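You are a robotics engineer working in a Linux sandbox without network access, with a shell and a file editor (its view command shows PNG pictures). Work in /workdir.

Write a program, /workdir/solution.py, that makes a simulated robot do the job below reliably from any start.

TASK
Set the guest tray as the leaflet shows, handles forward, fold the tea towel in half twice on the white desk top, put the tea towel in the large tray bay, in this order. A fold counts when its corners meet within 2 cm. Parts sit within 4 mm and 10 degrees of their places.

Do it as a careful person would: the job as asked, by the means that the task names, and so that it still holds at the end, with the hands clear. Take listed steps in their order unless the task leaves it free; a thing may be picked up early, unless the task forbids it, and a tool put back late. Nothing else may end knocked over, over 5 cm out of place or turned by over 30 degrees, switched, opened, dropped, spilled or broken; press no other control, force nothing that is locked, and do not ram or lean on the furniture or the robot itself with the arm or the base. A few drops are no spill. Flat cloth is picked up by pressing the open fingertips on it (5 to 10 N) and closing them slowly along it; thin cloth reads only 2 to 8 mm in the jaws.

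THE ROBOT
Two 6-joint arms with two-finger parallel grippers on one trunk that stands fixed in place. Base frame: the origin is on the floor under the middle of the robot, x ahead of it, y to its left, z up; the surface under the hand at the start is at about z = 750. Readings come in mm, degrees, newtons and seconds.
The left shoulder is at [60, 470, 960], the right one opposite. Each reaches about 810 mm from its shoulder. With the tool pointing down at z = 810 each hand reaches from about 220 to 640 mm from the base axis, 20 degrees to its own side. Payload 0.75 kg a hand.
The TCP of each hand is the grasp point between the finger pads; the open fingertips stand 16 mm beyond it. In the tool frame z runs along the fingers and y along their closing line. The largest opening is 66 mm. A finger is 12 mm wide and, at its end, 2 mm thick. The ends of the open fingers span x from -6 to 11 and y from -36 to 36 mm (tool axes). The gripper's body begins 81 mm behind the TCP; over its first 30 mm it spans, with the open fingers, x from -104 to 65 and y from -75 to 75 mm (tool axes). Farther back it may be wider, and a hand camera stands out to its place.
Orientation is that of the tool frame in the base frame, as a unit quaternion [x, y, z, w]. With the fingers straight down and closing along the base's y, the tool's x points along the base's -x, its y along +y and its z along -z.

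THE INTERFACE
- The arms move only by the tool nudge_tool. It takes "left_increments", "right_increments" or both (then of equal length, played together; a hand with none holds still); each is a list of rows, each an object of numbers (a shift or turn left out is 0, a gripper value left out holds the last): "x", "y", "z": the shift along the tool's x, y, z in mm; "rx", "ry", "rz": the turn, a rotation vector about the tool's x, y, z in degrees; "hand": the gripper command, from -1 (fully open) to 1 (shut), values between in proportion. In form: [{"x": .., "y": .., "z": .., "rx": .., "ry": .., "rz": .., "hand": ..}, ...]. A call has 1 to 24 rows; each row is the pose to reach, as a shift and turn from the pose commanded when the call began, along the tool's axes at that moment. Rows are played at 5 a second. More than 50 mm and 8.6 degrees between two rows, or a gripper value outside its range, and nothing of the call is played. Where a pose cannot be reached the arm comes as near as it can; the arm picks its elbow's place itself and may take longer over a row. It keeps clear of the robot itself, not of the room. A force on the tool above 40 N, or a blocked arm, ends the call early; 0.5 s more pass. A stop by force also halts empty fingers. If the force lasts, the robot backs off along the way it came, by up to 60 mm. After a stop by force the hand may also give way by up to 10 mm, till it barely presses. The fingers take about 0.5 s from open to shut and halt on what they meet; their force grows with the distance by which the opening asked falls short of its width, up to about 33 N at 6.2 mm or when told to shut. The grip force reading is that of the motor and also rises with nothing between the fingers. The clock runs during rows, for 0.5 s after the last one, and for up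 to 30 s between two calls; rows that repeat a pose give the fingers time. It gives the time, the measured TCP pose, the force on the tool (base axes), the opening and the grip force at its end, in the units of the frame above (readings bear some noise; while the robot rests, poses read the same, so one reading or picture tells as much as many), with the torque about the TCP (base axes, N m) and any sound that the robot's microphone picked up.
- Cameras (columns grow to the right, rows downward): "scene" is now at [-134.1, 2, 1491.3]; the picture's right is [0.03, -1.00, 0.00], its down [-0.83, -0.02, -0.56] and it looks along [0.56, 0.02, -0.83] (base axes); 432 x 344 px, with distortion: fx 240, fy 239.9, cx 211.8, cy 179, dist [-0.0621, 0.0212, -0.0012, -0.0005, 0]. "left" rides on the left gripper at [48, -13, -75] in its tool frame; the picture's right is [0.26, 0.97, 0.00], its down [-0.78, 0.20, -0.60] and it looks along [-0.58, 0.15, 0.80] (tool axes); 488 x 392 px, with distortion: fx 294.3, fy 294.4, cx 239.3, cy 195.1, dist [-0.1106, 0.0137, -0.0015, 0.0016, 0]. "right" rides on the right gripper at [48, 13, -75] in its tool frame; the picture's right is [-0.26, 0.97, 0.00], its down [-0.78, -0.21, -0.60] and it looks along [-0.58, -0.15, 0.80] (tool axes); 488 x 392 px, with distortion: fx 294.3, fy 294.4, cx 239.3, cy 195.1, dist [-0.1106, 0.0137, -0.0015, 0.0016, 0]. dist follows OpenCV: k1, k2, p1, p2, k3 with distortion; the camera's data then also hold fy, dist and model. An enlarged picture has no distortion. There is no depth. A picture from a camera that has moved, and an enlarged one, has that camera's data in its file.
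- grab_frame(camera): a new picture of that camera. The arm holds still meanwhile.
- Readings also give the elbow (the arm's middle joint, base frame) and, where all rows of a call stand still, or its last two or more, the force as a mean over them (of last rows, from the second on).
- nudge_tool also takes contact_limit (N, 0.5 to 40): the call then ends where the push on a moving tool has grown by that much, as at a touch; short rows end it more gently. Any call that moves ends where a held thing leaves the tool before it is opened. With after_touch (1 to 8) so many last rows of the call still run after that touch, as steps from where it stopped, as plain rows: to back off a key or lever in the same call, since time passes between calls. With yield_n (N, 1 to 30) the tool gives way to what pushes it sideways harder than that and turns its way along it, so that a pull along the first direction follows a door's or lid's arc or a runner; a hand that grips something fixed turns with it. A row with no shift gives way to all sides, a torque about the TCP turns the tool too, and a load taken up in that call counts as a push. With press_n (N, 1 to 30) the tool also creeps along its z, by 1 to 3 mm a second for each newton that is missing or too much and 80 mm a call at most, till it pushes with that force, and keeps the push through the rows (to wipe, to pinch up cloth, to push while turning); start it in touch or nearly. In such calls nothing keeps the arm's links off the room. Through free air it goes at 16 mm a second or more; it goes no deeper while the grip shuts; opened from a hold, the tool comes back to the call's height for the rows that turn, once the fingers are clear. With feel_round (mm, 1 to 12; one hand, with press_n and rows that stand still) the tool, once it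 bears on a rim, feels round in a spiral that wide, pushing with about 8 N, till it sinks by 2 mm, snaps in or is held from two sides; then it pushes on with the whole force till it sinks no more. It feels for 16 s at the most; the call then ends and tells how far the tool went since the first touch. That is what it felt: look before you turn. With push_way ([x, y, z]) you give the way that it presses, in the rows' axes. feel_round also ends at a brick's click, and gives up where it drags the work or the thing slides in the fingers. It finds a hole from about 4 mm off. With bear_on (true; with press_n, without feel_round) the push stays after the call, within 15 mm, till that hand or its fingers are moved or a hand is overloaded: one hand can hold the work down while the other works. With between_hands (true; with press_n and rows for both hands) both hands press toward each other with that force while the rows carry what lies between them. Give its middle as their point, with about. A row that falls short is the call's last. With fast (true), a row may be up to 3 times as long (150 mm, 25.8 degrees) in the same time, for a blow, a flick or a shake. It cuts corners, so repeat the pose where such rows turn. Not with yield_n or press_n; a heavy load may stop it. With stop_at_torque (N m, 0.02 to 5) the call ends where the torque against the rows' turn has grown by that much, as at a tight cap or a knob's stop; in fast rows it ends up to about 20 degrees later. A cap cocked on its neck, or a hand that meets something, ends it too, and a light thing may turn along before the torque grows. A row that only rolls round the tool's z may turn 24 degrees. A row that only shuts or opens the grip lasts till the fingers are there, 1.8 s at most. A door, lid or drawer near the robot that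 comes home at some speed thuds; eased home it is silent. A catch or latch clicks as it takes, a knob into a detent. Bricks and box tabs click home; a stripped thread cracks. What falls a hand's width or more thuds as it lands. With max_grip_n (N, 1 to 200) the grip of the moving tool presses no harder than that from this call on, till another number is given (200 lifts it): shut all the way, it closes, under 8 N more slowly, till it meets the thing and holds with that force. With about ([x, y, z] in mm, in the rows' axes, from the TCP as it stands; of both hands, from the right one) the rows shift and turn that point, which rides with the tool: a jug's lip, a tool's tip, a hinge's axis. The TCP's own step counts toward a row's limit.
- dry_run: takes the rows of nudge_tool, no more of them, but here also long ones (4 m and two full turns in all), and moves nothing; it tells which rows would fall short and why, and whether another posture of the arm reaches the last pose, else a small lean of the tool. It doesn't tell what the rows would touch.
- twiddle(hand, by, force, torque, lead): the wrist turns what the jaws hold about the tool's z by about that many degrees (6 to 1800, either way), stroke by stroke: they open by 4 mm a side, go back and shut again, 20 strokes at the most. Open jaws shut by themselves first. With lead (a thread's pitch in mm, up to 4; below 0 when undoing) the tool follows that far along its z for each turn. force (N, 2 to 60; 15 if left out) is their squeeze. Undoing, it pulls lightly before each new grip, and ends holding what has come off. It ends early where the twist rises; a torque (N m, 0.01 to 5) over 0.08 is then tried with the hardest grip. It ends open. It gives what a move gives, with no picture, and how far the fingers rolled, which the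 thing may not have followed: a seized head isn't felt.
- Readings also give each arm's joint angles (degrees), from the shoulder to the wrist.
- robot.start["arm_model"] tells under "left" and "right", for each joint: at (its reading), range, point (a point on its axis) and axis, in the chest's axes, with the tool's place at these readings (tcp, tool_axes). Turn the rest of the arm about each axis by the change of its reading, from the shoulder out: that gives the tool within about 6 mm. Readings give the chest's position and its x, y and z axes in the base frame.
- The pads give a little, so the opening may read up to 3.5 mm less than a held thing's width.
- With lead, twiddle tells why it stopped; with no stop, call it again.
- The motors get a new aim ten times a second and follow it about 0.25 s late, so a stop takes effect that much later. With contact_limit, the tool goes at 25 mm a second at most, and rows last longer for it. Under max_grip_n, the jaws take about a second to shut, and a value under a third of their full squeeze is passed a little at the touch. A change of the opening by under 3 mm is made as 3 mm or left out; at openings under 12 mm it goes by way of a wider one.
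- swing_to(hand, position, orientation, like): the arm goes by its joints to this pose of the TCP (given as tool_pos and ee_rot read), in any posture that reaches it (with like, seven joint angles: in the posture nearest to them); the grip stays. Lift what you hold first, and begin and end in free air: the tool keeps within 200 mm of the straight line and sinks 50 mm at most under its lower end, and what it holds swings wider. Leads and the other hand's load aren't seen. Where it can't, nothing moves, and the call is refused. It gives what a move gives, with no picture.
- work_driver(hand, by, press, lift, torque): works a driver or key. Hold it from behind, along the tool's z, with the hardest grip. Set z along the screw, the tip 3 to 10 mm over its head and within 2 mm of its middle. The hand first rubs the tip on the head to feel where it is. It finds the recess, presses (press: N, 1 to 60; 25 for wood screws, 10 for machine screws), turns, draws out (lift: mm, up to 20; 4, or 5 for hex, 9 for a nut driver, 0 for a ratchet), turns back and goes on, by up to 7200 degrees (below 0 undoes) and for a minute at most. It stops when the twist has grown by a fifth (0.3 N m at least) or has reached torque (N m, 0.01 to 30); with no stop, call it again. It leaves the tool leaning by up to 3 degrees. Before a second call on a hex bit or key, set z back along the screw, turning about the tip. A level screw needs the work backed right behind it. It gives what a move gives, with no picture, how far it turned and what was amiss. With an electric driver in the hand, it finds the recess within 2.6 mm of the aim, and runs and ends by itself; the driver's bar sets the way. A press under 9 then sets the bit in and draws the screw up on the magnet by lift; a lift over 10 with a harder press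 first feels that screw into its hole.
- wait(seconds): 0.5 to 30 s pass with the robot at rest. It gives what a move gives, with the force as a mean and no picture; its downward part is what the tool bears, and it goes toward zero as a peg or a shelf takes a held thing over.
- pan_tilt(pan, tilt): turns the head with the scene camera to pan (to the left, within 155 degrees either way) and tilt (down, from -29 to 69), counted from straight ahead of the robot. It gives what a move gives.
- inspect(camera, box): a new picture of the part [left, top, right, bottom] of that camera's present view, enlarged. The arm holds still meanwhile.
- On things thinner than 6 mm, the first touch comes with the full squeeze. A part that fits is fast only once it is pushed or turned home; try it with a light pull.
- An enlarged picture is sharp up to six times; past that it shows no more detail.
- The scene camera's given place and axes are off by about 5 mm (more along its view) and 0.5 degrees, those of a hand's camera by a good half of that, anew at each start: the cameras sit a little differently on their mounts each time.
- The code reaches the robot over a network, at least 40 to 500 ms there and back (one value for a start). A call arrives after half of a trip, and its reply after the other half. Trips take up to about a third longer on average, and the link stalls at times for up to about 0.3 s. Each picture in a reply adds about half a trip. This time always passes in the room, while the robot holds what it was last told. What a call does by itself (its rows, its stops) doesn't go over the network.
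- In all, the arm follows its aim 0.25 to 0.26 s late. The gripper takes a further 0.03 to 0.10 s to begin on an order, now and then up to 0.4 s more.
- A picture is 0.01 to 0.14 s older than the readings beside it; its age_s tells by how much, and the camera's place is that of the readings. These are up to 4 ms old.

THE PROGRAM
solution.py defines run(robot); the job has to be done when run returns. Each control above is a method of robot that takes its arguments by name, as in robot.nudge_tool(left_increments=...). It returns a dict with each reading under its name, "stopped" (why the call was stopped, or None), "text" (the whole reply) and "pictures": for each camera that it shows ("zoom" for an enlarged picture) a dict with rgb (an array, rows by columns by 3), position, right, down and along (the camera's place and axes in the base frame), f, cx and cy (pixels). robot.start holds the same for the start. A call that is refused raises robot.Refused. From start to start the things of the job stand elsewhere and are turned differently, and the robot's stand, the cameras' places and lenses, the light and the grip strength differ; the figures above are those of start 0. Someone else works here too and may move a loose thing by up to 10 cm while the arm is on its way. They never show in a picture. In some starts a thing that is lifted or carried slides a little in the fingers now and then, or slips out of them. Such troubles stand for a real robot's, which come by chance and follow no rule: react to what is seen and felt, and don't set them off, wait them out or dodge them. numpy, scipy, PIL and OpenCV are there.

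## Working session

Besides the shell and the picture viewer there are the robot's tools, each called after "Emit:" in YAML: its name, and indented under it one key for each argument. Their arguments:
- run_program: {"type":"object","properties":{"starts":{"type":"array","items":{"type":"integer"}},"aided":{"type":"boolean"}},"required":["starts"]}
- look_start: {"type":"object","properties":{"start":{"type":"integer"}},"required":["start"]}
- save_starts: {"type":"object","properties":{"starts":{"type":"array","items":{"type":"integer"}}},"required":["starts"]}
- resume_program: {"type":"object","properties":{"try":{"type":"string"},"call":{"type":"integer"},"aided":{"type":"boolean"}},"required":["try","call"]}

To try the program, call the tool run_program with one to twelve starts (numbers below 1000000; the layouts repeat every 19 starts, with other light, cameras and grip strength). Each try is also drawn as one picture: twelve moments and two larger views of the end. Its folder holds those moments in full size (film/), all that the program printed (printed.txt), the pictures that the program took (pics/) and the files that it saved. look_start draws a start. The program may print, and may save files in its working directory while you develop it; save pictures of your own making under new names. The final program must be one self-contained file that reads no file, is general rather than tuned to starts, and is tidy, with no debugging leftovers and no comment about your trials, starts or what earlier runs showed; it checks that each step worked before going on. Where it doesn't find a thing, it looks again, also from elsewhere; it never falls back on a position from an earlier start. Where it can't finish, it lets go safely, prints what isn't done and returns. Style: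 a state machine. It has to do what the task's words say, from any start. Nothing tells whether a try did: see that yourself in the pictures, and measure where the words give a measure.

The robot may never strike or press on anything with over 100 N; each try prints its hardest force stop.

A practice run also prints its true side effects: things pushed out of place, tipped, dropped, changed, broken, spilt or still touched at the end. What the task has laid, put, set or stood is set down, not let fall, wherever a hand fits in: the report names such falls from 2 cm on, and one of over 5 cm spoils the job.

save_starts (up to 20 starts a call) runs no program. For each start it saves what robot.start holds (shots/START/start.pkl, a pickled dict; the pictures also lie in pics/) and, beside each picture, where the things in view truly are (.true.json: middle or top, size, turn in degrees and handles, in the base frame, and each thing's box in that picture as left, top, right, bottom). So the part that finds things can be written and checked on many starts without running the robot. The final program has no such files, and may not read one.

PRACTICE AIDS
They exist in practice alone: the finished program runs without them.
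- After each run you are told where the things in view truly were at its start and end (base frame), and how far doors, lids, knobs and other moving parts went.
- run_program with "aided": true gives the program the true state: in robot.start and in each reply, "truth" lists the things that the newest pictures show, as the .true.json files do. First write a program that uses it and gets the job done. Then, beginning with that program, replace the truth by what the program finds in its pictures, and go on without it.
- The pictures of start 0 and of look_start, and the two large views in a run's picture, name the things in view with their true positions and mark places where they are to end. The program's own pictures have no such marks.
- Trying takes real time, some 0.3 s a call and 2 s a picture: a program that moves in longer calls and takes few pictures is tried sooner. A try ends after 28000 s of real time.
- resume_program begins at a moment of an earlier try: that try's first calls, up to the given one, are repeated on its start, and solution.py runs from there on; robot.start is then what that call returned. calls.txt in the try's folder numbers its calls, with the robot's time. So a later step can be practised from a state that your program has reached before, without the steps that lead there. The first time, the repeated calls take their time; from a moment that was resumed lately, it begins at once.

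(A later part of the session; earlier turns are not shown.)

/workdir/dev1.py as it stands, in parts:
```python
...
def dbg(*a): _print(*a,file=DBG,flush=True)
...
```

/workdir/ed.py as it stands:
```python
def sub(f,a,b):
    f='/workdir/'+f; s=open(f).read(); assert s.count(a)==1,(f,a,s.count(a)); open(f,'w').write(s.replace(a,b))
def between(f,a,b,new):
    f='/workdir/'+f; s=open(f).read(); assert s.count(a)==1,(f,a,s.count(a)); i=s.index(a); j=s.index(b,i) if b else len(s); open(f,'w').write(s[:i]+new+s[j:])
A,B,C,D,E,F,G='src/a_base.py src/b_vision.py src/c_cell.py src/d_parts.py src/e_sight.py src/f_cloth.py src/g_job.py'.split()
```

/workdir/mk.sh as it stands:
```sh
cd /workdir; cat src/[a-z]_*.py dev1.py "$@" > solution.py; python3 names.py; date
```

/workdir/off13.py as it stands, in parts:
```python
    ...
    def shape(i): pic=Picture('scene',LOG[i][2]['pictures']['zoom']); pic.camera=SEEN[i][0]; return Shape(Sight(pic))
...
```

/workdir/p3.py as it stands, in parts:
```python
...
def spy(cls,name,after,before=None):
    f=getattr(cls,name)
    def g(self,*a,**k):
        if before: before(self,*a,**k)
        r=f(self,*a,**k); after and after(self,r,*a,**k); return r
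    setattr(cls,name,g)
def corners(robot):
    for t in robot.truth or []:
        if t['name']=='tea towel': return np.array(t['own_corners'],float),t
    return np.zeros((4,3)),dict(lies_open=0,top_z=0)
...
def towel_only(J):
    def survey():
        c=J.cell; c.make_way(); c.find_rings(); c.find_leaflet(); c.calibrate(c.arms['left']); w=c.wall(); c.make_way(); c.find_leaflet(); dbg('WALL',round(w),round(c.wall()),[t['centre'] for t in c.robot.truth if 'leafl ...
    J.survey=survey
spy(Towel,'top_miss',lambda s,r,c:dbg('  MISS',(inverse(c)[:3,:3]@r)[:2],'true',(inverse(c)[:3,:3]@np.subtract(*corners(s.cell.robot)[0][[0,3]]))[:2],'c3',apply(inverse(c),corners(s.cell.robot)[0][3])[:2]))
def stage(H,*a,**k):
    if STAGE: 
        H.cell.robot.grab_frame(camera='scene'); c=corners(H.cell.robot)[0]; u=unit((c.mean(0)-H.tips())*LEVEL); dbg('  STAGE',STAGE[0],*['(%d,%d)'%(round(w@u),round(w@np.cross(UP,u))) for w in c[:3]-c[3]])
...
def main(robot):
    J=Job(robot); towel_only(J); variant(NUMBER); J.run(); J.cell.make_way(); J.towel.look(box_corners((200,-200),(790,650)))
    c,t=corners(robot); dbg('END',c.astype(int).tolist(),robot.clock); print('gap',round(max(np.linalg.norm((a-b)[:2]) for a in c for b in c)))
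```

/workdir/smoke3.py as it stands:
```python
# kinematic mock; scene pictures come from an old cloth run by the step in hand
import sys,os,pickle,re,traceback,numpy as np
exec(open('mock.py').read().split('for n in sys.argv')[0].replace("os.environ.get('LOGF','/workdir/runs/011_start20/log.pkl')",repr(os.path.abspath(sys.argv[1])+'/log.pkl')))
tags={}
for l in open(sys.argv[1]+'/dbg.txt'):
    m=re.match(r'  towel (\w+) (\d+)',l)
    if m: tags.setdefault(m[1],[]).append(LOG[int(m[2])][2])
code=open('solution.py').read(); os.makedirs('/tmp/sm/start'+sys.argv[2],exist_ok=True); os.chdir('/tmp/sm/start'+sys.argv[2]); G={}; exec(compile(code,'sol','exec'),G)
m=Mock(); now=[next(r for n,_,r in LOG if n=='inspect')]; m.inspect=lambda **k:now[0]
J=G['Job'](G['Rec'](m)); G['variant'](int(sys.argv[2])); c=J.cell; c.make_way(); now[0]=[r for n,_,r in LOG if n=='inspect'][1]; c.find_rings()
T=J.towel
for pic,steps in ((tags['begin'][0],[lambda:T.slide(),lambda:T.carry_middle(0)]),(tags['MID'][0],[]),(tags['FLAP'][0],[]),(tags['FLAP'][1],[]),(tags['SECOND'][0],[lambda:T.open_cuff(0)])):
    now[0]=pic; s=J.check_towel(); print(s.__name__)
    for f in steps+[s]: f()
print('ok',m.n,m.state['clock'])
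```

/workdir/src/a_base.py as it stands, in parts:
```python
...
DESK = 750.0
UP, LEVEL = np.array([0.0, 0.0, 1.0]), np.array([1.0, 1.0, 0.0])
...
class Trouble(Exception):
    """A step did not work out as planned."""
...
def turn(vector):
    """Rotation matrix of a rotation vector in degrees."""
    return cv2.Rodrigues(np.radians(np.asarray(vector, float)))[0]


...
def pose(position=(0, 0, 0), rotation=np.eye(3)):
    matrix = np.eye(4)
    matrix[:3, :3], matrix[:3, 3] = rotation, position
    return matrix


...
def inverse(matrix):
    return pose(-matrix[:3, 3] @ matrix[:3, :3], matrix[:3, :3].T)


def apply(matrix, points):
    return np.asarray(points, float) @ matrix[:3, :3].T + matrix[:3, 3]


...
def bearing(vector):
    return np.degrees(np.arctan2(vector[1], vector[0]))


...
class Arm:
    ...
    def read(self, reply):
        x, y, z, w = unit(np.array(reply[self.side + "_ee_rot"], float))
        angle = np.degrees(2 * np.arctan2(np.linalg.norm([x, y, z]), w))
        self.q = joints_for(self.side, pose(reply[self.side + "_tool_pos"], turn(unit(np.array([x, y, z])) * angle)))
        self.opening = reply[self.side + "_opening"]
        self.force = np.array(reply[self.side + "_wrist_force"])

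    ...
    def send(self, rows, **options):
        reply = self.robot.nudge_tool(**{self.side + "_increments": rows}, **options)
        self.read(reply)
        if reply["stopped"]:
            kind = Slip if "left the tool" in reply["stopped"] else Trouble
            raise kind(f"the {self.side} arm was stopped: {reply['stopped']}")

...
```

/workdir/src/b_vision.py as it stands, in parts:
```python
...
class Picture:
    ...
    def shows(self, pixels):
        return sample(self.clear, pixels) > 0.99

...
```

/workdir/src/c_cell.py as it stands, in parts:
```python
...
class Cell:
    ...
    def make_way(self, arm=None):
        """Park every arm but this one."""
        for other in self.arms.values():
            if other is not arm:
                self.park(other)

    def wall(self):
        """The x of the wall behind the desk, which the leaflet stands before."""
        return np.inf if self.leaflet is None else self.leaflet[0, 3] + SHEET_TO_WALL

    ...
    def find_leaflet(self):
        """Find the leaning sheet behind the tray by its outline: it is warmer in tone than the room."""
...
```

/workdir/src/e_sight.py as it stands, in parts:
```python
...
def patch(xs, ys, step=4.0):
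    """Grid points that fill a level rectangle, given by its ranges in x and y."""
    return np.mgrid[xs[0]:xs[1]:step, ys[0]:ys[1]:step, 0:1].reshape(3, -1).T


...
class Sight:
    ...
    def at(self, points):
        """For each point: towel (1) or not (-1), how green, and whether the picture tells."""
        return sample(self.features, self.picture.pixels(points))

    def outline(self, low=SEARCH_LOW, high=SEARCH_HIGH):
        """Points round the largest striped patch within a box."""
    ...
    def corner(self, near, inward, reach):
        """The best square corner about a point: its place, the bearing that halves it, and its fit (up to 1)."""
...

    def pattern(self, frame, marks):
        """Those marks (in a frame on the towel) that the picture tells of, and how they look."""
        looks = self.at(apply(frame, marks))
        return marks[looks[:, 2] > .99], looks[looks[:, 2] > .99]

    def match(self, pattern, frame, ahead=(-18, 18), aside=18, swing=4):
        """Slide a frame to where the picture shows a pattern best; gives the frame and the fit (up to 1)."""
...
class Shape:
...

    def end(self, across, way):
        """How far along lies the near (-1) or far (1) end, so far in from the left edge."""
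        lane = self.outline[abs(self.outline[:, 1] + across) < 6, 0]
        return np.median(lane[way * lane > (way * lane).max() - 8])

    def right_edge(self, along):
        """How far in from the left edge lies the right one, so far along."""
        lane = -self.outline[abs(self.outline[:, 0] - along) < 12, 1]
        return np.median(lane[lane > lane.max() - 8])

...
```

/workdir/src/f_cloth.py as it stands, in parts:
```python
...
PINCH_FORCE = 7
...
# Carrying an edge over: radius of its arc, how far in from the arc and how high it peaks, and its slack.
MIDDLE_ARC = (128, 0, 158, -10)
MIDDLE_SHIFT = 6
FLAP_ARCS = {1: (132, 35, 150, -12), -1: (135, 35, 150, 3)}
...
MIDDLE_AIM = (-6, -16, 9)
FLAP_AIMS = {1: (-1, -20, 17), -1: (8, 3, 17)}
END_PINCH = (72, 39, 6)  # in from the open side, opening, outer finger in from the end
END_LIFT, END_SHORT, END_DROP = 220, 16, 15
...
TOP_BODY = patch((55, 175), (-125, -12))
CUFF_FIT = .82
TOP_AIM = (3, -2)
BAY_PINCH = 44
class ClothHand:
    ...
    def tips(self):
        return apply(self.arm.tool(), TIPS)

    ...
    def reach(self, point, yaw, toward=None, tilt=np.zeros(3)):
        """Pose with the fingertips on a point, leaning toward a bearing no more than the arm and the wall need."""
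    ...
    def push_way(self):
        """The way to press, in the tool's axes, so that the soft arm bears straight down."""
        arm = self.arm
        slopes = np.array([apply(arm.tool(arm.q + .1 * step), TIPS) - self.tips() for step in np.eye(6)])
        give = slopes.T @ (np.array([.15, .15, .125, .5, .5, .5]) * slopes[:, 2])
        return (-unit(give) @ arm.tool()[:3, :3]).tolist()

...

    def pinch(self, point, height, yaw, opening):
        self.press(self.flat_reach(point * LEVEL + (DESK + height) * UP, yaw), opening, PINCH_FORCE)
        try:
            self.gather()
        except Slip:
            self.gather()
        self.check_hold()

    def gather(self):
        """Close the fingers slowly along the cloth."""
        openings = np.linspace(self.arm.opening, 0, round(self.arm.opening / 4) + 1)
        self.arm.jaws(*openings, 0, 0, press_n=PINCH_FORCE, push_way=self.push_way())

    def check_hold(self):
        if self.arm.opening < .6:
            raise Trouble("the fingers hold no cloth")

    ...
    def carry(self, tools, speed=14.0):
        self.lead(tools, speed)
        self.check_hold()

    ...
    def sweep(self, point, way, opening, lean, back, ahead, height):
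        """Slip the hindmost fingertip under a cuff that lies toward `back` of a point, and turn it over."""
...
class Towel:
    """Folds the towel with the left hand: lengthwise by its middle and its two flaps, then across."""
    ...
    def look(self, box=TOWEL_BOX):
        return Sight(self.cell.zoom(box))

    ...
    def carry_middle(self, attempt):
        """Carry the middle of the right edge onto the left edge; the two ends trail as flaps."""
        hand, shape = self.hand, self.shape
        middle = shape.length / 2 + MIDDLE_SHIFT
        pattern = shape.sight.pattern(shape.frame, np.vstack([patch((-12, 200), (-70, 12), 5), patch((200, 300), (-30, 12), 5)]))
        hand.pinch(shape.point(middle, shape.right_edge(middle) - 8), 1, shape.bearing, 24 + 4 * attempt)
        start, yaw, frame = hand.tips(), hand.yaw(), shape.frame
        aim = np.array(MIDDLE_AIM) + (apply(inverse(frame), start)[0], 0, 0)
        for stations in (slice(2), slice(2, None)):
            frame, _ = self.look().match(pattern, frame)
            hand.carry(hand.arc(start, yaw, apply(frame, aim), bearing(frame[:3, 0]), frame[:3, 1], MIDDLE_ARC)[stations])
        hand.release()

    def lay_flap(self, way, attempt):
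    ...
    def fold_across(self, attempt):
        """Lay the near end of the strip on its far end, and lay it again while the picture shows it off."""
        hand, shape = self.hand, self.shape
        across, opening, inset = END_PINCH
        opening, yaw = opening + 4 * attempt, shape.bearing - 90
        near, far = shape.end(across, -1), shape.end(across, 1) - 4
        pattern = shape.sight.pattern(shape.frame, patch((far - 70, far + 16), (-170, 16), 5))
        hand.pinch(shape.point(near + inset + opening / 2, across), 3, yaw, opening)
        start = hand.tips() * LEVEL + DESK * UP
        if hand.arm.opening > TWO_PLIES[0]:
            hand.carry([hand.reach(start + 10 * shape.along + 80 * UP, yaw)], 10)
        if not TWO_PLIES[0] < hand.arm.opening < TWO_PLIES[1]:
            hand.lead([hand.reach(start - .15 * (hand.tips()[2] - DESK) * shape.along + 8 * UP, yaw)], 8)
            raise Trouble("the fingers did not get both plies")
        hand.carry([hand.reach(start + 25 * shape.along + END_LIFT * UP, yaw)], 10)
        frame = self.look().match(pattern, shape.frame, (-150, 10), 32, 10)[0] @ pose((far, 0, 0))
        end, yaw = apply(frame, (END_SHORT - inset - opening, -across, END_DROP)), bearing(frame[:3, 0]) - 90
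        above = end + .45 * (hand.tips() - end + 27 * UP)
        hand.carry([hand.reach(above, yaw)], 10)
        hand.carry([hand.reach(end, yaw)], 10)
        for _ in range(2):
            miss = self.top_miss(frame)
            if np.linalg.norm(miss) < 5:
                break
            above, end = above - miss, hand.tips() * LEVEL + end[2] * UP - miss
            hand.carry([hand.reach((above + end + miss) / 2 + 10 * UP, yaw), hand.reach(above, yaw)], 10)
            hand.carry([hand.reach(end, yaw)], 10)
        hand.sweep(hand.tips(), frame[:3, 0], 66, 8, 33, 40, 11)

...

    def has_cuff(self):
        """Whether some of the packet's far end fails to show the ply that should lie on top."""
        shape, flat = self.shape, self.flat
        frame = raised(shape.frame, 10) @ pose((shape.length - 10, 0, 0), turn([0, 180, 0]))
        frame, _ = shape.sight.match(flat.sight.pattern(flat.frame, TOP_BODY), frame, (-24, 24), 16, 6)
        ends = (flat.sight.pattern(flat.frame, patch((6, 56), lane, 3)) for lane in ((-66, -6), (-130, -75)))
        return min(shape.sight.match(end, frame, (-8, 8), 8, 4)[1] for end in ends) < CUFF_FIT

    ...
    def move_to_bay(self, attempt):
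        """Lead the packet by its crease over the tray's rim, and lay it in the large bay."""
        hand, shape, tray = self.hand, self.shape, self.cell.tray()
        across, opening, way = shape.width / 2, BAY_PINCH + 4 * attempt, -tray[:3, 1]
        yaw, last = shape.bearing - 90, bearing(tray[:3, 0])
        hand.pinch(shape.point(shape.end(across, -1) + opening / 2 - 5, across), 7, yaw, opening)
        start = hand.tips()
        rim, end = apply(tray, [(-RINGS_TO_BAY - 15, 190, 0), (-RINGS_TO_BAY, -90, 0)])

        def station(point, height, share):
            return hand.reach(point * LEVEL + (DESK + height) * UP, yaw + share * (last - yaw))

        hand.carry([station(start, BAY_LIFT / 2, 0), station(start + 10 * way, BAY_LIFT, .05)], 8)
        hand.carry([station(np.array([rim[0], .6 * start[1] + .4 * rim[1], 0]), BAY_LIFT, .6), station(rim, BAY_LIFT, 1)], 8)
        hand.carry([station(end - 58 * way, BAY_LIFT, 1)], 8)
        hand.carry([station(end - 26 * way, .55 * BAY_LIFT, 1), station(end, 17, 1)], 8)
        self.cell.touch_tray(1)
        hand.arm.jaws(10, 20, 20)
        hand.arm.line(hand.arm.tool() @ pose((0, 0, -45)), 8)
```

```bash
cd /workdir && cat > /tmp/e.py <<'EOF'
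exec(open('/workdir/ed.py').read())
sub(E,'    def pattern(self','''    def far_edge(self, corner):
        """Where the strip ends on its creased side, measured along it from a frame at its far corner."""
        cloth = self.at(apply(corner, patch((-35, 30), (-135, -100), 1)))[:, 0]
        return np.flatnonzero(cloth.reshape(65, -1).mean(1) > 0).max(initial=0) - 35

    def pattern(self''')
sub(F,'MIDDLE_SHIFT = 6','MIDDLE_SHIFT = 4')
sub(F,'(128, 0, 158, -10)','(128, 0, 154, -10)')
sub(F,'{1: (-1, -20, 17)','{1: (-3, -20, 17)')
sub(F,'END_PINCH = (72, 39, 6)','END_PINCH = (74, 42, 0)')
sub(F,'TOP_AIM = (3, -2)','TOP_AIM = (5, -5)\nBULGE = 0\nANCHOR = 0')
sub(F,'''    def pinch(self, point, height, yaw, opening):''','''    def pinch(self, point, height, yaw, opening, pinned=0):''')
sub(F,'''            self.gather()
        except Slip:
            self.gather()
''','''            self.gather(pinned)
        except Slip:
            self.gather(pinned)
''')
between(F,'    def gather(self):','    def check_hold','''    def gather(self, pinned):
        """Close the fingers slowly along the cloth; if `pinned`, the one toward the tool's y stays where it is."""
        arm = self.arm
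        openings = np.r_[np.linspace(arm.opening, 0, round(arm.opening / 4) + 1), 0, 0]
        arm.send([{"y": pinned * float(arm.opening - opening) / 2, "hand": float(1 - opening / 33)} for opening in openings],
                 press_n=PINCH_FORCE, push_way=self.push_way())

''')
sub(F,'''        near, far = shape.end(across, -1), shape.end(across, 1) - 4
''','''        near, far = shape.near_end(across), self.flat.length + 3
''')
sub(F,'shape.end(across, -1) + opening / 2 - 5, across), 7, yaw, opening)','shape.near_end(across) + opening / 2 - 5, across), 7, yaw, opening, ANCHOR)')
between(E,'    def end(self','    def right_edge','''    def near_end(self, across):
        """How far along lies the near end, so far in from the left edge."""
        lane = self.outline[abs(self.outline[:, 1] + across) < 6, 0]
        return np.median(lane[lane < lane.min() + 8])

''')
between(F,'        frame = self.look().match(pattern, shape.frame, (-150','    def has_cuff','''        corner = self.look().match(pattern, shape.frame, (-150, 10), 32, 10)[0] @ pose((far, 0, 0))
        edge, along = shape.sight.far_edge(shape.frame @ pose((far, 0, 0))), corner[:3, 0]
        end, yaw = apply(corner, (END_SHORT - inset - opening, -across, END_DROP)), bearing(along) - 90
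        rise = hand.tips() - end + 27 * UP
        for again in range(3):
            descent = [hand.reach(end + share * rise + BULGE * np.sin(np.pi * share ** .8) * (.75 * along + .66 * UP), yaw)
                       for share in (.7, .45, .2, 0)]
            if again:
                hand.carry(descent[2::-1], 10)
            hand.carry(descent, 10)
            sight = self.look()
            miss, drag = self.top_miss(sight, corner), (sight.far_edge(corner) - edge) * along
            self.spy(miss, drag, corner)
            if np.linalg.norm(miss - drag) < 5:
                break
            end = hand.tips() * LEVEL + end[2] * UP - miss + drag
        hand.sweep(hand.tips(), along, 66, 8, 33, 40, 11)

    def top_miss(self, sight, corner):
        """How far the corner of the ply on top lies from where it should, by the pattern that the ply shows."""
        flat, goal = self.flat, corner @ pose((*TOP_AIM, 10), turn([0, 180, 0]))
        seen, fit = sight.match(flat.sight.pattern(flat.frame, TOP_BODY), goal, (-24, 28), 24, 8)
        return (seen - goal)[:3, 3] * (fit > .7)

''')
sub(F,'''        for stations in (slice(2), slice(2, None)):
            frame, _ = self.look().match(pattern, frame)
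''','''        for stations in (slice(2), slice(2, None)):
            frame, fit = self.look().match(pattern, frame)
            if fit < .65 and hand.tips()[2] < DESK + 20:
                raise Trouble("the towel is not where it was")
''')
sub(G,'''        cell.make_way()
        cell.find_leaflet()
        return''','''        return''')
between('p3.py',"spy(Towel,'top_miss'","def stage(","""def _spy(s,miss,drag,c):
    R=inverse(c)[:3,:3]; dbg('  MISS',(R@(miss-drag))[:2],'drag',(R@drag)[0].round(),'c3',apply(inverse(c),corners(s.cell.robot)[0][3])[:2])
Towel.spy=_spy
""")
between('p3.py',"w=c.wall();","return J.check_towel","")
EOF
python3 /tmp/e.py
grep -h -A2 "STEP carry_middle" runs/03[0-3]*/dbg.txt >/dev/null; for f in runs/03[0-3]*/dbg.txt; do grep -A6 "STEP carry_middle" $f | grep match | head -1 | awk '{printf "%s ",$NF}'; done; echo
cat > p4.py <<'EOF'
STARTS=[399,400,401,402,405,406,407,408,411,413,414,417]
def variant(n):
    global BULGE,ANCHOR
    k=STARTS.index(n); BULGE=(0,18,34)[k%3]; ANCHOR=(1,0,1,1)[k%4]
    dbg('VARIANT',BULGE,'A',ANCHOR)
EOF
sh mk.sh p3.py p4.py; for s in 399 401; do OMP_NUM_THREADS=1 python3 smoke3.py runs/022_start207 $s 2>&1 | tail -8 | tr '\n' ' '; echo; done
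```

```text
0.96 0.95 0.95 0.89 0.96 0.91 0.92 0.97 0.96 0.95 0.88 0.98 0.97 0.94 0.95 0.96 0.94 0.90 0.97 0.96 0.96 0.95 0.89 0.96 0.97 0.94 0.95 0.94 0.94 0.95 0.93 0.96 0.93 0.95 0.93 0.94 0.96 0.95 0.93 0.94 0.95 0.88 0.94 0.93 0.95 0.94 0.96 0.95 
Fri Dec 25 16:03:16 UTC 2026
carry_middle lay_near_flap lay_near_flap fold_across move_to_bay ok 91 256.89999999999486 
carry_middle lay_near_flap lay_near_flap fold_across move_to_bay ok 91 257.29999999999484 
```

Emit:
run_program:
  starts: [399,400,401,402,405,406,407,408,411,413,414,417]
  aided: true

```text
start 399: the program ran to its end; ended at 319 s after 121 calls; force stops 0; side effects: none; picture: runs/034_start399/film.png
truly, at the start (base frame, mm): guest tray middle [401.0, 32.0, 760.0], turned -90.0 degrees; red cup holder middle [458.0, -195.0, 776.0], turned -180.0 degrees; small white cup middle [353.0, -282.0, 786.0], turned -87.0 degrees; yellow cup holder middle [294.0, -195.0, 776.0], turned -180.0 degrees; small white cup middle [441.0, -297.0, 786.0], turned -117.0 degrees; green cup holder middle [547.0, -173.0, 776.0], turned 88.0 degrees; small white cup middle [395.0, -429.0, 780.0], turned -55.0 degrees; blue cup holder middle [376.0, -195.0, 776.0], turned -180.0 degrees; small white cup middle [555.0, -249.0, 786.0], turned -85.0 degrees; tea towel middle [478.0, 403.0, 751.0], its own corners [[232.0, 465.0, 752.0], [337.0, 190.0, 751.0], [725.0, 341.0, 754.0], [615.0, 617.0, 752.0]], 99% lying open; white desk top top [507.0, 35.0, 750.0], turned -90.0 degrees; large tray bay top [346.0, 31.0, 755.0], turned -90.0 degrees; cup board middle [414.0, -250.0, 753.0], turned -90.0 degrees; tray leaflet middle [699.0, -60.0, 883.0], turned -90.0 degrees
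truly, at the end (base frame, mm): guest tray middle [401.0, 32.0, 760.0], turned -90.0 degrees; red cup holder middle [458.0, -195.0, 776.0], turned -180.0 degrees; small white cup middle [353.0, -282.0, 786.0], turned -87.0 degrees; yellow cup holder middle [294.0, -195.0, 776.0], turned -180.0 degrees; small white cup middle [441.0, -297.0, 786.0], turned -117.0 degrees; green cup holder middle [547.0, -173.0, 776.0], turned 88.0 degrees; small white cup middle [395.0, -429.0, 780.0], turned -55.0 degrees; blue cup holder middle [376.0, -195.0, 776.0], turned -180.0 degrees; small white cup middle [555.0, -249.0, 786.0], turned -85.0 degrees; tea towel middle [349.0, 11.0, 761.0], its own corners [[274.0, 101.0, 769.0], [279.0, 102.0, 759.0], [275.0, 110.0, 763.0], [278.0, 112.0, 756.0]], 25% lying open; white desk top top [507.0, 35.0, 750.0], turned -90.0 degrees; large tray bay top [346.0, 31.0, 755.0], turned -90.0 degrees; cup board middle [414.0, -250.0, 753.0], turned -90.0 degrees
gap 12
real 676 cpu 8

start 400: the program ran to its end; ended at 269 s after 108 calls; force stops 0; side effects: none; picture: runs/034_start400/film.png
truly, at the start (base frame, mm): guest tray middle [415.0, 36.0, 760.0], turned -87.0 degrees; red cup holder middle [460.0, -414.0, 770.0], turned 89.0 degrees; small white cup middle [322.0, -282.0, 786.0], turned -82.0 degrees; yellow cup holder middle [599.0, -400.0, 770.0], turned -87.0 degrees; small white cup middle [362.0, -413.0, 780.0], turned -138.0 degrees; green cup holder middle [540.0, -195.0, 776.0], turned 180.0 degrees; small white cup middle [484.0, -293.0, 786.0], turned 28.0 degrees; blue cup holder middle [376.0, -195.0, 776.0], turned 180.0 degrees; small white cup middle [460.0, -173.0, 786.0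], turned 16.0 degrees; tea towel middle [515.0, 358.0, 751.0], its own corners [[315.0, 513.0, 752.0], [301.0, 219.0, 751.0], [718.0, 202.0, 754.0], [727.0, 500.0, 752.0]], 99% lying open; white desk top top [507.0, 34.0, 750.0], turned -90.0 degrees; large tray bay top [361.0, 33.0, 755.0], turned -87.0 degrees; cup board middle [414.0, -250.0, 753.0], turned -90.0 degrees; tray leaflet middle [702.0, -59.0, 883.0], turned -88.0 degrees
truly, at the end (base frame, mm): guest tray middle [415.0, 36.0, 760.0], turned -87.0 degrees; red cup holder middle [460.0, -414.0, 770.0], turned 89.0 degrees; small white cup middle [322.0, -282.0, 786.0], turned -82.0 degrees; yellow cup holder middle [599.0, -400.0, 770.0], turned -87.0 degrees; small white cup middle [362.0, -413.0, 780.0], turned -138.0 degrees; green cup holder middle [540.0, -195.0, 776.0], turned 180.0 degrees; small white cup middle [484.0, -293.0, 786.0], turned 28.0 degrees; blue cup holder middle [376.0, -195.0, 776.0], turned 180.0 degrees; small white cup middle [460.0, -173.0, 786.0], turned 16.0 degrees; tea towel middle [366.0, 7.0, 761.0], its own corners [[288.0, 99.0, 764.0], [290.0, 97.0, 756.0], [276.0, 88.0, 761.0], [292.0, 100.0, 756.0]], 25% lying open; white desk top top [507.0, 34.0, 750.0], turned -90.0 degrees; large tray bay top [361.0, 33.0, 755.0], turned -87.0 degrees; cup board middle [414.0, -250.0, 753.0], turned -90.0 degrees
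gap 20
real 576 cpu 8

start 401: the program ran to its end; ended at 415 s after 142 calls; force stops 0; side effects: none; picture: runs/034_start401/film.png
truly, at the start (base frame, mm): guest tray middle [408.0, 26.0, 760.0], turned -93.0 degrees; red cup holder middle [467.0, -189.0, 776.0], turned -179.0 degrees; small white cup middle [305.0, -298.0, 786.0], turned -89.0 degrees; yellow cup holder middle [303.0, -193.0, 776.0], turned -179.0 degrees; small white cup middle [296.0, -388.0, 780.0], turned -143.0 degrees; green cup holder middle [467.0, -397.0, 770.0], turned -1.0 degrees; small white cup middle [583.0, -402.0, 780.0], turned 150.0 degrees; blue cup holder middle [385.0, -191.0, 776.0], turned -179.0 degrees; small white cup middle [386.0, -290.0, 786.0], turned -3.0 degrees; tea towel middle [519.0, 411.0, 751.0], its own corners [[313.0, 558.0, 752.0], [311.0, 263.0, 751.0], [728.0, 264.0, 754.0], [725.0, 561.0, 752.0]], 99% lying open; white desk top top [507.0, 35.0, 750.0], turned -90.0 degrees; large tray bay top [353.0, 30.0, 755.0], turned -93.0 degrees; cup board middle [424.0, -245.0, 753.0], turned -89.0 degrees; tray leaflet middle [699.0, -60.0, 883.0], turned -90.0 degrees
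truly, at the end (base frame, mm): guest tray middle [408.0, 26.0, 760.0], turned -93.0 degrees; red cup holder middle [467.0, -189.0, 776.0], turned -179.0 degrees; small white cup middle [305.0, -298.0, 786.0], turned -89.0 degrees; yellow cup holder middle [303.0, -193.0, 776.0], turned -179.0 degrees; small white cup middle [296.0, -388.0, 780.0], turned -143.0 degrees; green cup holder middle [467.0, -397.0, 770.0], turned -1.0 degrees; small white cup middle [583.0, -402.0, 780.0], turned 150.0 degrees; blue cup holder middle [385.0, -191.0, 776.0], turned -179.0 degrees; small white cup middle [386.0, -290.0, 786.0], turned -3.0 degrees; tea towel middle [347.0, 7.0, 761.0], its own corners [[265.0, 123.0, 762.0], [276.0, 135.0, 756.0], [262.0, 61.0, 757.0], [282.0, 76.0, 756.0]], 27% lying open; white desk top top [507.0, 35.0, 750.0], turned -90.0 degrees; large tray bay top [353.0, 30.0, 755.0], turned -93.0 degrees; cup board middle [424.0, -245.0, 753.0], turned -89.0 degrees
fold_across: the fingers did not get both plies
fold_across: the fingers did not get both plies
gap 75
real 864 cpu 10

start 402: the program ran to its end; ended at 299 s after 114 calls; force stops 0; side effects: none; picture: runs/034_start402/film.png
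truly, at the start (base frame, mm): guest tray middle [401.0, 16.0, 760.0], turned -89.0 degrees; red cup holder middle [472.0, -419.0, 770.0], turned -106.0 degrees; small white cup middle [294.0, -300.0, 786.0], turned -90.0 degrees; yellow cup holder middle [294.0, -195.0, 776.0], turned 180.0 degrees; small white cup middle [460.0, -302.0, 786.0], turned -69.0 degrees; green cup holder middle [478.0, -196.0, 776.0], turned 119.0 degrees; small white cup middle [674.0, -350.0, 780.0], turned 1.0 degrees; blue cup holder middle [376.0, -195.0, 776.0], turned 180.0 degrees; small white cup middle [540.0, -300.0, 786.0], turned -90.0 degrees; tea towel middle [502.0, 405.0, 751.0], its own corners [[327.0, 587.0, 752.0], [270.0, 297.0, 751.0], [680.0, 222.0, 754.0], [732.0, 515.0, 752.0]], 99% lying open; white desk top top [507.0, 34.0, 750.0], turned -90.0 degrees; large tray bay top [346.0, 15.0, 755.0], turned -89.0 degrees; cup board middle [414.0, -250.0, 753.0], turned -90.0 degrees
truly, at the end (base frame, mm): guest tray middle [401.0, 16.0, 760.0], turned -89.0 degrees; red cup holder middle [472.0, -419.0, 770.0], turned -106.0 degrees; small white cup middle [294.0, -300.0, 786.0], turned -90.0 degrees; yellow cup holder middle [294.0, -195.0, 776.0], turned 180.0 degrees; small white cup middle [460.0, -302.0, 786.0], turned -69.0 degrees; green cup holder middle [478.0, -196.0, 776.0], turned 119.0 degrees; small white cup middle [674.0, -350.0, 780.0], turned 1.0 degrees; blue cup holder middle [376.0, -195.0, 776.0], turned 180.0 degrees; small white cup middle [540.0, -300.0, 786.0], turned -90.0 degrees; tea towel middle [345.0, -3.0, 760.0], its own corners [[272.0, 97.0, 773.0], [278.0, 102.0, 756.0], [267.0, 87.0, 758.0], [267.0, 88.0, 756.0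]], 25% lying open; white desk top top [507.0, 34.0, 750.0], turned -90.0 degrees; large tray bay top [346.0, 15.0, 755.0], turned -89.0 degrees; cup board middle [414.0, -250.0, 753.0], turned -90.0 degrees
gap 19
real 621 cpu 8

start 405: the program ran to its end; ended at 306 s after 113 calls; force stops 0; side effects: none; picture: runs/034_start405/film.png
truly, at the start (base frame, mm): guest tray middle [364.0, -30.0, 760.0], turned -90.0 degrees; red cup holder middle [281.0, -451.0, 770.0], turned 72.0 degrees; small white cup middle [244.0, -350.0, 786.0], turned -90.0 degrees; yellow cup holder middle [244.0, -245.0, 776.0], turned -180.0 degrees; small white cup middle [384.0, -339.0, 786.0], turned 169.0 degrees; green cup holder middle [439.0, -239.0, 776.0], turned 55.0 degrees; small white cup middle [450.0, -468.0, 780.0], turned 2.0 degrees; blue cup holder middle [326.0, -245.0, 776.0], turned -180.0 degrees; small white cup middle [666.0, -360.0, 780.0], turned -66.0 degrees; tea towel middle [487.0, 371.0, 751.0], its own corners [[303.0, 545.0, 752.0], [260.0, 253.0, 751.0], [673.0, 196.0, 754.0], [712.0, 491.0, 752.0]], 99% lying open; white desk top top [457.0, -16.0, 750.0], turned -90.0 degrees; large tray bay top [310.0, -30.0, 755.0], turned -90.0 degrees; cup board middle [364.0, -300.0, 753.0], turned -90.0 degrees; tray leaflet middle [648.0, -92.0, 883.0], turned -88.0 degrees
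truly, at the end (base frame, mm): guest tray middle [364.0, -30.0, 760.0], turned -90.0 degrees; red cup holder middle [281.0, -451.0, 770.0], turned 72.0 degrees; small white cup middle [244.0, -350.0, 786.0], turned -90.0 degrees; yellow cup holder middle [244.0, -245.0, 776.0], turned -180.0 degrees; small white cup middle [384.0, -339.0, 786.0], turned 169.0 degrees; green cup holder middle [439.0, -239.0, 776.0], turned 55.0 degrees; small white cup middle [450.0, -468.0, 780.0], turned 2.0 degrees; blue cup holder middle [326.0, -245.0, 776.0], turned -180.0 degrees; small white cup middle [666.0, -360.0, 780.0], turned -66.0 degrees; tea towel middle [304.0, -47.0, 760.0], its own corners [[219.0, 38.0, 770.0], [227.0, 35.0, 759.0], [223.0, 42.0, 761.0], [228.0, 53.0, 756.0]], 25% lying open; white desk top top [457.0, -16.0, 750.0], turned -90.0 degrees; large tray bay top [310.0, -30.0, 755.0], turned -90.0 degrees; cup board middle [364.0, -300.0, 753.0], turned -90.0 degrees
gap 18
real 659 cpu 8

start 406: the program ran to its end; ended at 312 s after 115 calls; force stops 0; side effects: none; picture: runs/034_start406/film.png
truly, at the start (base frame, mm): guest tray middle [400.0, 49.0, 760.0], turned -93.0 degrees; red cup holder middle [450.0, -175.0, 776.0], turned 179.0 degrees; small white cup middle [455.0, -429.0, 780.0], turned 83.0 degrees; yellow cup holder middle [287.0, -172.0, 776.0], turned 179.0 degrees; small white cup middle [458.0, -267.0, 786.0], turned -6.0 degrees; green cup holder middle [643.0, -411.0, 770.0], turned 89.0 degrees; small white cup middle [542.0, -251.0, 786.0], turned 152.0 degrees; blue cup holder middle [365.0, -169.0, 776.0], turned 9.0 degrees; small white cup middle [546.0, -170.0, 786.0], turned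 -87.0 degrees; tea towel middle [496.0, 405.0, 751.0], its own corners [[340.0, 605.0, 752.0], [253.0, 323.0, 751.0], [653.0, 204.0, 754.0], [735.0, 490.0, 752.0]], 99% lying open; white desk top top [507.0, 34.0, 750.0], turned -90.0 degrees; large tray bay top [346.0, 52.0, 755.0], turned -93.0 degrees; cup board middle [405.0, -229.0, 753.0], turned -91.0 degrees; tray leaflet middle [705.0, -51.0, 883.0], turned -89.0 degrees
truly, at the end (base frame, mm): guest tray middle [400.0, 49.0, 760.0], turned -93.0 degrees; red cup holder middle [450.0, -175.0, 776.0], turned 179.0 degrees; small white cup middle [455.0, -429.0, 780.0], turned 83.0 degrees; yellow cup holder middle [287.0, -172.0, 776.0], turned 179.0 degrees; small white cup middle [458.0, -267.0, 786.0], turned -6.0 degrees; green cup holder middle [643.0, -411.0, 770.0], turned 89.0 degrees; small white cup middle [542.0, -251.0, 786.0], turned 152.0 degrees; blue cup holder middle [365.0, -169.0, 776.0], turned 9.0 degrees; small white cup middle [546.0, -170.0, 786.0], turned -87.0 degrees; tea towel middle [344.0, 35.0, 760.0], its own corners [[264.0, 132.0, 765.0], [271.0, 137.0, 756.0], [283.0, 135.0, 758.0], [276.0, 135.0, 756.0]], 26% lying open; white desk top top [507.0, 34.0, 750.0], turned -90.0 degrees; large tray bay top [346.0, 52.0, 755.0], turned -93.0 degrees; cup board middle [405.0, -229.0, 753.0], turned -91.0 degrees
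gap 19
real 641 cpu 8

start 407: the program ran to its end; ended at 312 s after 130 calls; force stops 0; side effects: none; picture: runs/034_start407/film.png
truly, at the start (base frame, mm): guest tray middle [368.0, -18.0, 760.0], turned -87.0 degrees; red cup holder middle [415.0, -346.0, 776.0], turned -95.0 degrees; small white cup middle [249.0, -481.0, 780.0], turned 68.0 degrees; yellow cup holder middle [244.0, -245.0, 776.0], turned 180.0 degrees; small white cup middle [326.0, -350.0, 786.0], turned -90.0 degrees; green cup holder middle [456.0, -252.0, 776.0], turned 19.0 degrees; small white cup middle [334.0, -480.0, 780.0], turned -171.0 degrees; blue cup holder middle [329.0, -236.0, 776.0], turned -94.0 degrees; small white cup middle [621.0, -379.0, 780.0], turned 63.0 degrees; tea towel middle [464.0, 397.0, 751.0], its own corners [[247.0, 527.0, 752.0], [268.0, 233.0, 751.0], [684.0, 267.0, 754.0], [657.0, 563.0, 752.0]], 99% lying open; white desk top top [457.0, -16.0, 750.0], turned -90.0 degrees; large tray bay top [314.0, -20.0, 755.0], turned -87.0 degrees; cup board middle [364.0, -300.0, 753.0], turned -90.0 degrees; tray leaflet middle [651.0, -101.0, 883.0], turned -90.0 degrees
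truly, at the end (base frame, mm): guest tray middle [368.0, -18.0, 760.0], turned -87.0 degrees; red cup holder middle [415.0, -346.0, 776.0], turned -95.0 degrees; small white cup middle [249.0, -481.0, 780.0], turned 68.0 degrees; yellow cup holder middle [244.0, -245.0, 776.0], turned 180.0 degrees; small white cup middle [326.0, -350.0, 786.0], turned -90.0 degrees; green cup holder middle [456.0, -252.0, 776.0], turned 19.0 degrees; small white cup middle [334.0, -480.0, 780.0], turned -171.0 degrees; blue cup holder middle [329.0, -236.0, 776.0], turned -94.0 degrees; small white cup middle [621.0, -379.0, 780.0], turned 63.0 degrees; tea towel middle [316.0, -37.0, 760.0], its own corners [[231.0, 50.0, 767.0], [238.0, 51.0, 756.0], [239.0, 59.0, 757.0], [241.0, 59.0, 756.0]], 25% lying open; white desk top top [457.0, -16.0, 750.0], turned -90.0 degrees; large tray bay top [314.0, -20.0, 755.0], turned -87.0 degrees; cup board middle [364.0, -300.0, 753.0], turned -90.0 degrees
gap 13
real 693 cpu 9

start 408: the program ran to its end; ended at 304 s after 120 calls; force stops 0; side effects: none; picture: runs/034_start408/film.png
truly, at the start (base frame, mm): guest tray middle [370.0, -31.0, 760.0], turned -87.0 degrees; red cup holder middle [408.0, -245.0, 776.0], turned 180.0 degrees; small white cup middle [266.0, -355.0, 786.0], turned -90.0 degrees; yellow cup holder middle [244.0, -245.0, 776.0], turned 180.0 degrees; small white cup middle [468.0, -463.0, 780.0], turned 154.0 degrees; green cup holder middle [490.0, -245.0, 776.0], turned 180.0 degrees; small white cup middle [351.0, -343.0, 786.0], turned 120.0 degrees; blue cup holder middle [326.0, -245.0, 776.0], turned 180.0 degrees; small white cup middle [490.0, -350.0, 786.0],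 turned -90.0 degrees; tea towel middle [444.0, 373.0, 751.0], its own corners [[221.0, 493.0, 752.0], [256.0, 200.0, 751.0], [670.0, 253.0, 754.0], [629.0, 548.0, 752.0]], 99% lying open; white desk top top [457.0, -16.0, 750.0], turned -90.0 degrees; large tray bay top [316.0, -33.0, 755.0], turned -87.0 degrees; cup board middle [364.0, -300.0, 753.0], turned -90.0 degrees; tray leaflet middle [659.0, -105.0, 883.0], turned -90.0 degrees
truly, at the end (base frame, mm): guest tray middle [370.0, -31.0, 760.0], turned -87.0 degrees; red cup holder middle [408.0, -245.0, 776.0], turned 180.0 degrees; small white cup middle [266.0, -355.0, 786.0], turned -90.0 degrees; yellow cup holder middle [244.0, -245.0, 776.0], turned 180.0 degrees; small white cup middle [468.0, -463.0, 780.0], turned 154.0 degrees; green cup holder middle [490.0, -245.0, 776.0], turned 180.0 degrees; small white cup middle [351.0, -343.0, 786.0], turned 120.0 degrees; blue cup holder middle [326.0, -245.0, 776.0], turned 180.0 degrees; small white cup middle [490.0, -350.0, 786.0], turned -90.0 degrees; tea towel middle [317.0, -50.0, 759.0], its own corners [[235.0, 44.0, 765.0], [246.0, 41.0, 759.0], [241.0, 43.0, 757.0], [238.0, 42.0, 756.0]], 25% lying open; white desk top top [457.0, -16.0, 750.0], turned -90.0 degrees; large tray bay top [316.0, -33.0, 755.0], turned -87.0 degrees; cup board middle [364.0, -300.0, 753.0], turned -90.0 degrees
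gap 11
real 664 cpu 8

start 411: the program ran to its end; ended at 345 s after 132 calls; force stops 0; side effects: none; picture: runs/034_start411/film.png
truly, at the start (base frame, mm): guest tray middle [403.0, 24.0, 760.0], turned -91.0 degrees; red cup holder middle [435.0, -192.0, 776.0], turned -179.0 degrees; small white cup middle [292.0, -403.0, 780.0], turned 45.0 degrees; yellow cup holder middle [271.0, -194.0, 776.0], turned -179.0 degrees; small white cup middle [394.0, -293.0, 786.0], turned -80.0 degrees; green cup holder middle [517.0, -191.0, 776.0], turned -179.0 degrees; small white cup middle [459.0, -427.0, 780.0], turned -161.0 degrees; blue cup holder middle [353.0, -193.0, 776.0], turned -179.0 degrees; small white cup middle [497.0, -279.0, 786.0], turned 87.0 degrees; tea towel middle [527.0, 429.0, 751.0], its own corners [[289.0, 517.0, 752.0], [364.0, 232.0, 751.0], [767.0, 342.0, 754.0], [686.0, 628.0, 752.0]], 99% lying open; white desk top top [507.0, 35.0, 750.0], turned -90.0 degrees; large tray bay top [349.0, 24.0, 755.0], turned -91.0 degrees; cup board middle [392.0, -247.0, 753.0], turned -89.0 degrees
truly, at the end (base frame, mm): guest tray middle [403.0, 24.0, 760.0], turned -91.0 degrees; red cup holder middle [435.0, -192.0, 776.0], turned -179.0 degrees; small white cup middle [292.0, -403.0, 780.0], turned 45.0 degrees; yellow cup holder middle [271.0, -194.0, 776.0], turned -179.0 degrees; small white cup middle [394.0, -293.0, 786.0], turned -80.0 degrees; green cup holder middle [517.0, -191.0, 776.0], turned -179.0 degrees; small white cup middle [459.0, -427.0, 780.0], turned -161.0 degrees; blue cup holder middle [353.0, -193.0, 776.0], turned -179.0 degrees; small white cup middle [497.0, -279.0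, 786.0], turned 87.0 degrees; tea towel middle [350.0, 1.0, 761.0], its own corners [[287.0, 128.0, 764.0], [285.0, 130.0, 756.0], [290.0, 81.0, 756.0], [300.0, 85.0, 756.0]], 27% lying open; white desk top top [507.0, 35.0, 750.0], turned -90.0 degrees; large tray bay top [349.0, 24.0, 755.0], turned -91.0 degrees; cup board middle [392.0, -247.0, 753.0], turned -89.0 degrees
fold_across: the fingers did not get both plies
gap 49
real 768 cpu 9

start 413: the program ran to its end; ended at 397 s after 139 calls; force stops 0; side effects: none; picture: runs/034_start413/film.png
truly, at the start (base frame, mm): guest tray middle [405.0, 44.0, 760.0], turned -86.0 degrees; red cup holder middle [446.0, -180.0, 776.0], turned -177.0 degrees; small white cup middle [288.0, -294.0, 786.0], turned -87.0 degrees; yellow cup holder middle [343.0, -185.0, 776.0], turned -99.0 degrees; small white cup middle [455.0, -279.0, 786.0], turned 162.0 degrees; green cup holder middle [528.0, -176.0, 776.0], turned -177.0 degrees; small white cup middle [708.0, -313.0, 780.0], turned -93.0 degrees; blue cup holder middle [361.0, -444.0, 770.0], turned 46.0 degrees; small white cup middle [545.0, -400.0, 780.0], turned -147.0 degrees; tea towel middle [484.0, 404.0, 751.0], its own corners [[312.0, 589.0, 752.0], [250.0, 301.0, 751.0], [659.0, 218.0, 754.0], [716.0, 510.0, 752.0]], 99% lying open; white desk top top [507.0, 35.0, 750.0], turned -90.0 degrees; large tray bay top [350.0, 40.0, 755.0], turned -86.0 degrees; cup board middle [405.0, -237.0, 753.0], turned -87.0 degrees; tray leaflet middle [704.0, -42.0, 883.0], turned -91.0 degrees
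truly, at the end (base frame, mm): guest tray middle [405.0, 44.0, 760.0], turned -86.0 degrees; red cup holder middle [446.0, -180.0, 776.0], turned -177.0 degrees; small white cup middle [288.0, -294.0, 786.0], turned -87.0 degrees; yellow cup holder middle [343.0, -185.0, 776.0], turned -99.0 degrees; small white cup middle [455.0, -279.0, 786.0], turned 162.0 degrees; green cup holder middle [528.0, -176.0, 776.0], turned -177.0 degrees; small white cup middle [708.0, -313.0, 780.0], turned -93.0 degrees; blue cup holder middle [361.0, -444.0, 770.0], turned 46.0 degrees; small white cup middle [545.0, -400.0, 780.0], turned -147.0 degrees; tea towel middle [352.0, 19.0, 760.0], its own corners [[275.0, 106.0, 771.0], [288.0, 104.0, 759.0], [275.0, 117.0, 758.0], [273.0, 116.0, 756.0]], 25% lying open; white desk top top [507.0, 35.0, 750.0], turned -90.0 degrees; large tray bay top [350.0, 40.0, 755.0], turned -86.0 degrees; cup board middle [405.0, -237.0, 753.0], turned -87.0 degrees
gap 19
real 741 cpu 10

start 414: the program ran to its end; ended at 320 s after 128 calls; force stops 0; side effects: none; picture: runs/034_start414/film.png
truly, at the start (base frame, mm): guest tray middle [403.0, 18.0, 760.0], turned -89.0 degrees; red cup holder middle [458.0, -195.0, 776.0], turned -180.0 degrees; small white cup middle [485.0, -422.0, 780.0], turned -79.0 degrees; yellow cup holder middle [294.0, -195.0, 776.0], turned -180.0 degrees; small white cup middle [355.0, -329.0, 786.0], turned 89.0 degrees; green cup holder middle [540.0, -195.0, 776.0], turned -180.0 degrees; small white cup middle [458.0, -300.0, 786.0], turned -90.0 degrees; blue cup holder middle [376.0, -195.0, 776.0], turned -180.0 degrees; small white cup middle [540.0, -300.0, 786.0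], turned -90.0 degrees; tea towel middle [546.0, 355.0, 751.0], its own corners [[322.0, 473.0, 752.0], [359.0, 180.0, 751.0], [772.0, 237.0, 754.0], [729.0, 532.0, 752.0]], 99% lying open; white desk top top [507.0, 35.0, 750.0], turned -90.0 degrees; large tray bay top [348.0, 17.0, 755.0], turned -89.0 degrees; cup board middle [414.0, -250.0, 753.0], turned -90.0 degrees; tray leaflet middle [703.0, -63.0, 883.0], turned -90.0 degrees
truly, at the end (base frame, mm): guest tray middle [403.0, 18.0, 760.0], turned -89.0 degrees; red cup holder middle [458.0, -195.0, 776.0], turned -180.0 degrees; small white cup middle [485.0, -422.0, 780.0], turned -79.0 degrees; yellow cup holder middle [294.0, -195.0, 776.0], turned -180.0 degrees; small white cup middle [355.0, -329.0, 786.0], turned 89.0 degrees; green cup holder middle [540.0, -195.0, 776.0], turned -180.0 degrees; small white cup middle [458.0, -300.0, 786.0], turned -90.0 degrees; blue cup holder middle [376.0, -195.0, 776.0], turned -180.0 degrees; small white cup middle [540.0, -300.0, 786.0], turned -90.0 degrees; tea towel middle [341.0, -3.0, 761.0], its own corners [[252.0, 79.0, 765.0], [262.0, 89.0, 756.0], [254.0, 75.0, 761.0], [275.0, 96.0, 756.0]], 25% lying open; white desk top top [507.0, 35.0, 750.0], turned -90.0 degrees; large tray bay top [348.0, 17.0, 755.0], turned -89.0 degrees; cup board middle [414.0, -250.0, 753.0], turned -90.0 degrees
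gap 30
real 686 cpu 9

start 417: the program ran to its end; ended at 374 s after 148 calls; force stops 0; side effects: none; picture: runs/034_start417/film.png
truly, at the start (base frame, mm): guest tray middle [406.0, 33.0, 760.0], turned -89.0 degrees; red cup holder middle [474.0, -191.0, 776.0], turned -31.0 degrees; small white cup middle [341.0, -314.0, 786.0], turned 82.0 degrees; yellow cup holder middle [294.0, -195.0, 776.0], turned 180.0 degrees; small white cup middle [402.0, -420.0, 780.0], turned -105.0 degrees; green cup holder middle [505.0, -434.0, 770.0], turned 142.0 degrees; small white cup middle [458.0, -300.0, 786.0], turned -90.0 degrees; blue cup holder middle [376.0, -195.0, 776.0], turned 180.0 degrees; small white cup middle [540.0, -300.0, 786.0], turned -90.0 degrees; tea towel middle [474.0, 395.0, 751.0], its own corners [[294.0, 572.0, 752.0], [245.0, 281.0, 751.0], [657.0, 217.0, 754.0], [701.0, 511.0, 752.0]], 99% lying open; white desk top top [507.0, 34.0, 750.0], turned -90.0 degrees; large tray bay top [352.0, 32.0, 755.0], turned -89.0 degrees; cup board middle [414.0, -250.0, 753.0], turned -90.0 degrees; tray leaflet middle [691.0, -55.0, 883.0], turned -90.0 degrees
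truly, at the end (base frame, mm): guest tray middle [406.0, 33.0, 760.0], turned -89.0 degrees; red cup holder middle [474.0, -191.0, 776.0], turned -31.0 degrees; small white cup middle [341.0, -314.0, 786.0], turned 82.0 degrees; yellow cup holder middle [294.0, -195.0, 776.0], turned 180.0 degrees; small white cup middle [402.0, -420.0, 780.0], turned -105.0 degrees; green cup holder middle [505.0, -434.0, 770.0], turned 142.0 degrees; small white cup middle [458.0, -300.0, 786.0], turned -90.0 degrees; blue cup holder middle [376.0, -195.0, 776.0], turned 180.0 degrees; small white cup middle [540.0, -300.0, 786.0], turned -90.0 degrees; tea towel middle [352.0, -8.0, 763.0], its own corners [[283.0, 83.0, 760.0], [276.0, 73.0, 756.0], [274.0, 64.0, 759.0], [271.0, 60.0, 756.0]], 21% lying open; white desk top top [507.0, 34.0, 750.0], turned -90.0 degrees; large tray bay top [352.0, 32.0, 755.0], turned -89.0 degrees; cup board middle [414.0, -250.0, 753.0], turned -90.0 degrees
open_cuff: the left hand fell short of its aim
gap 26
real 762 cpu 10
```

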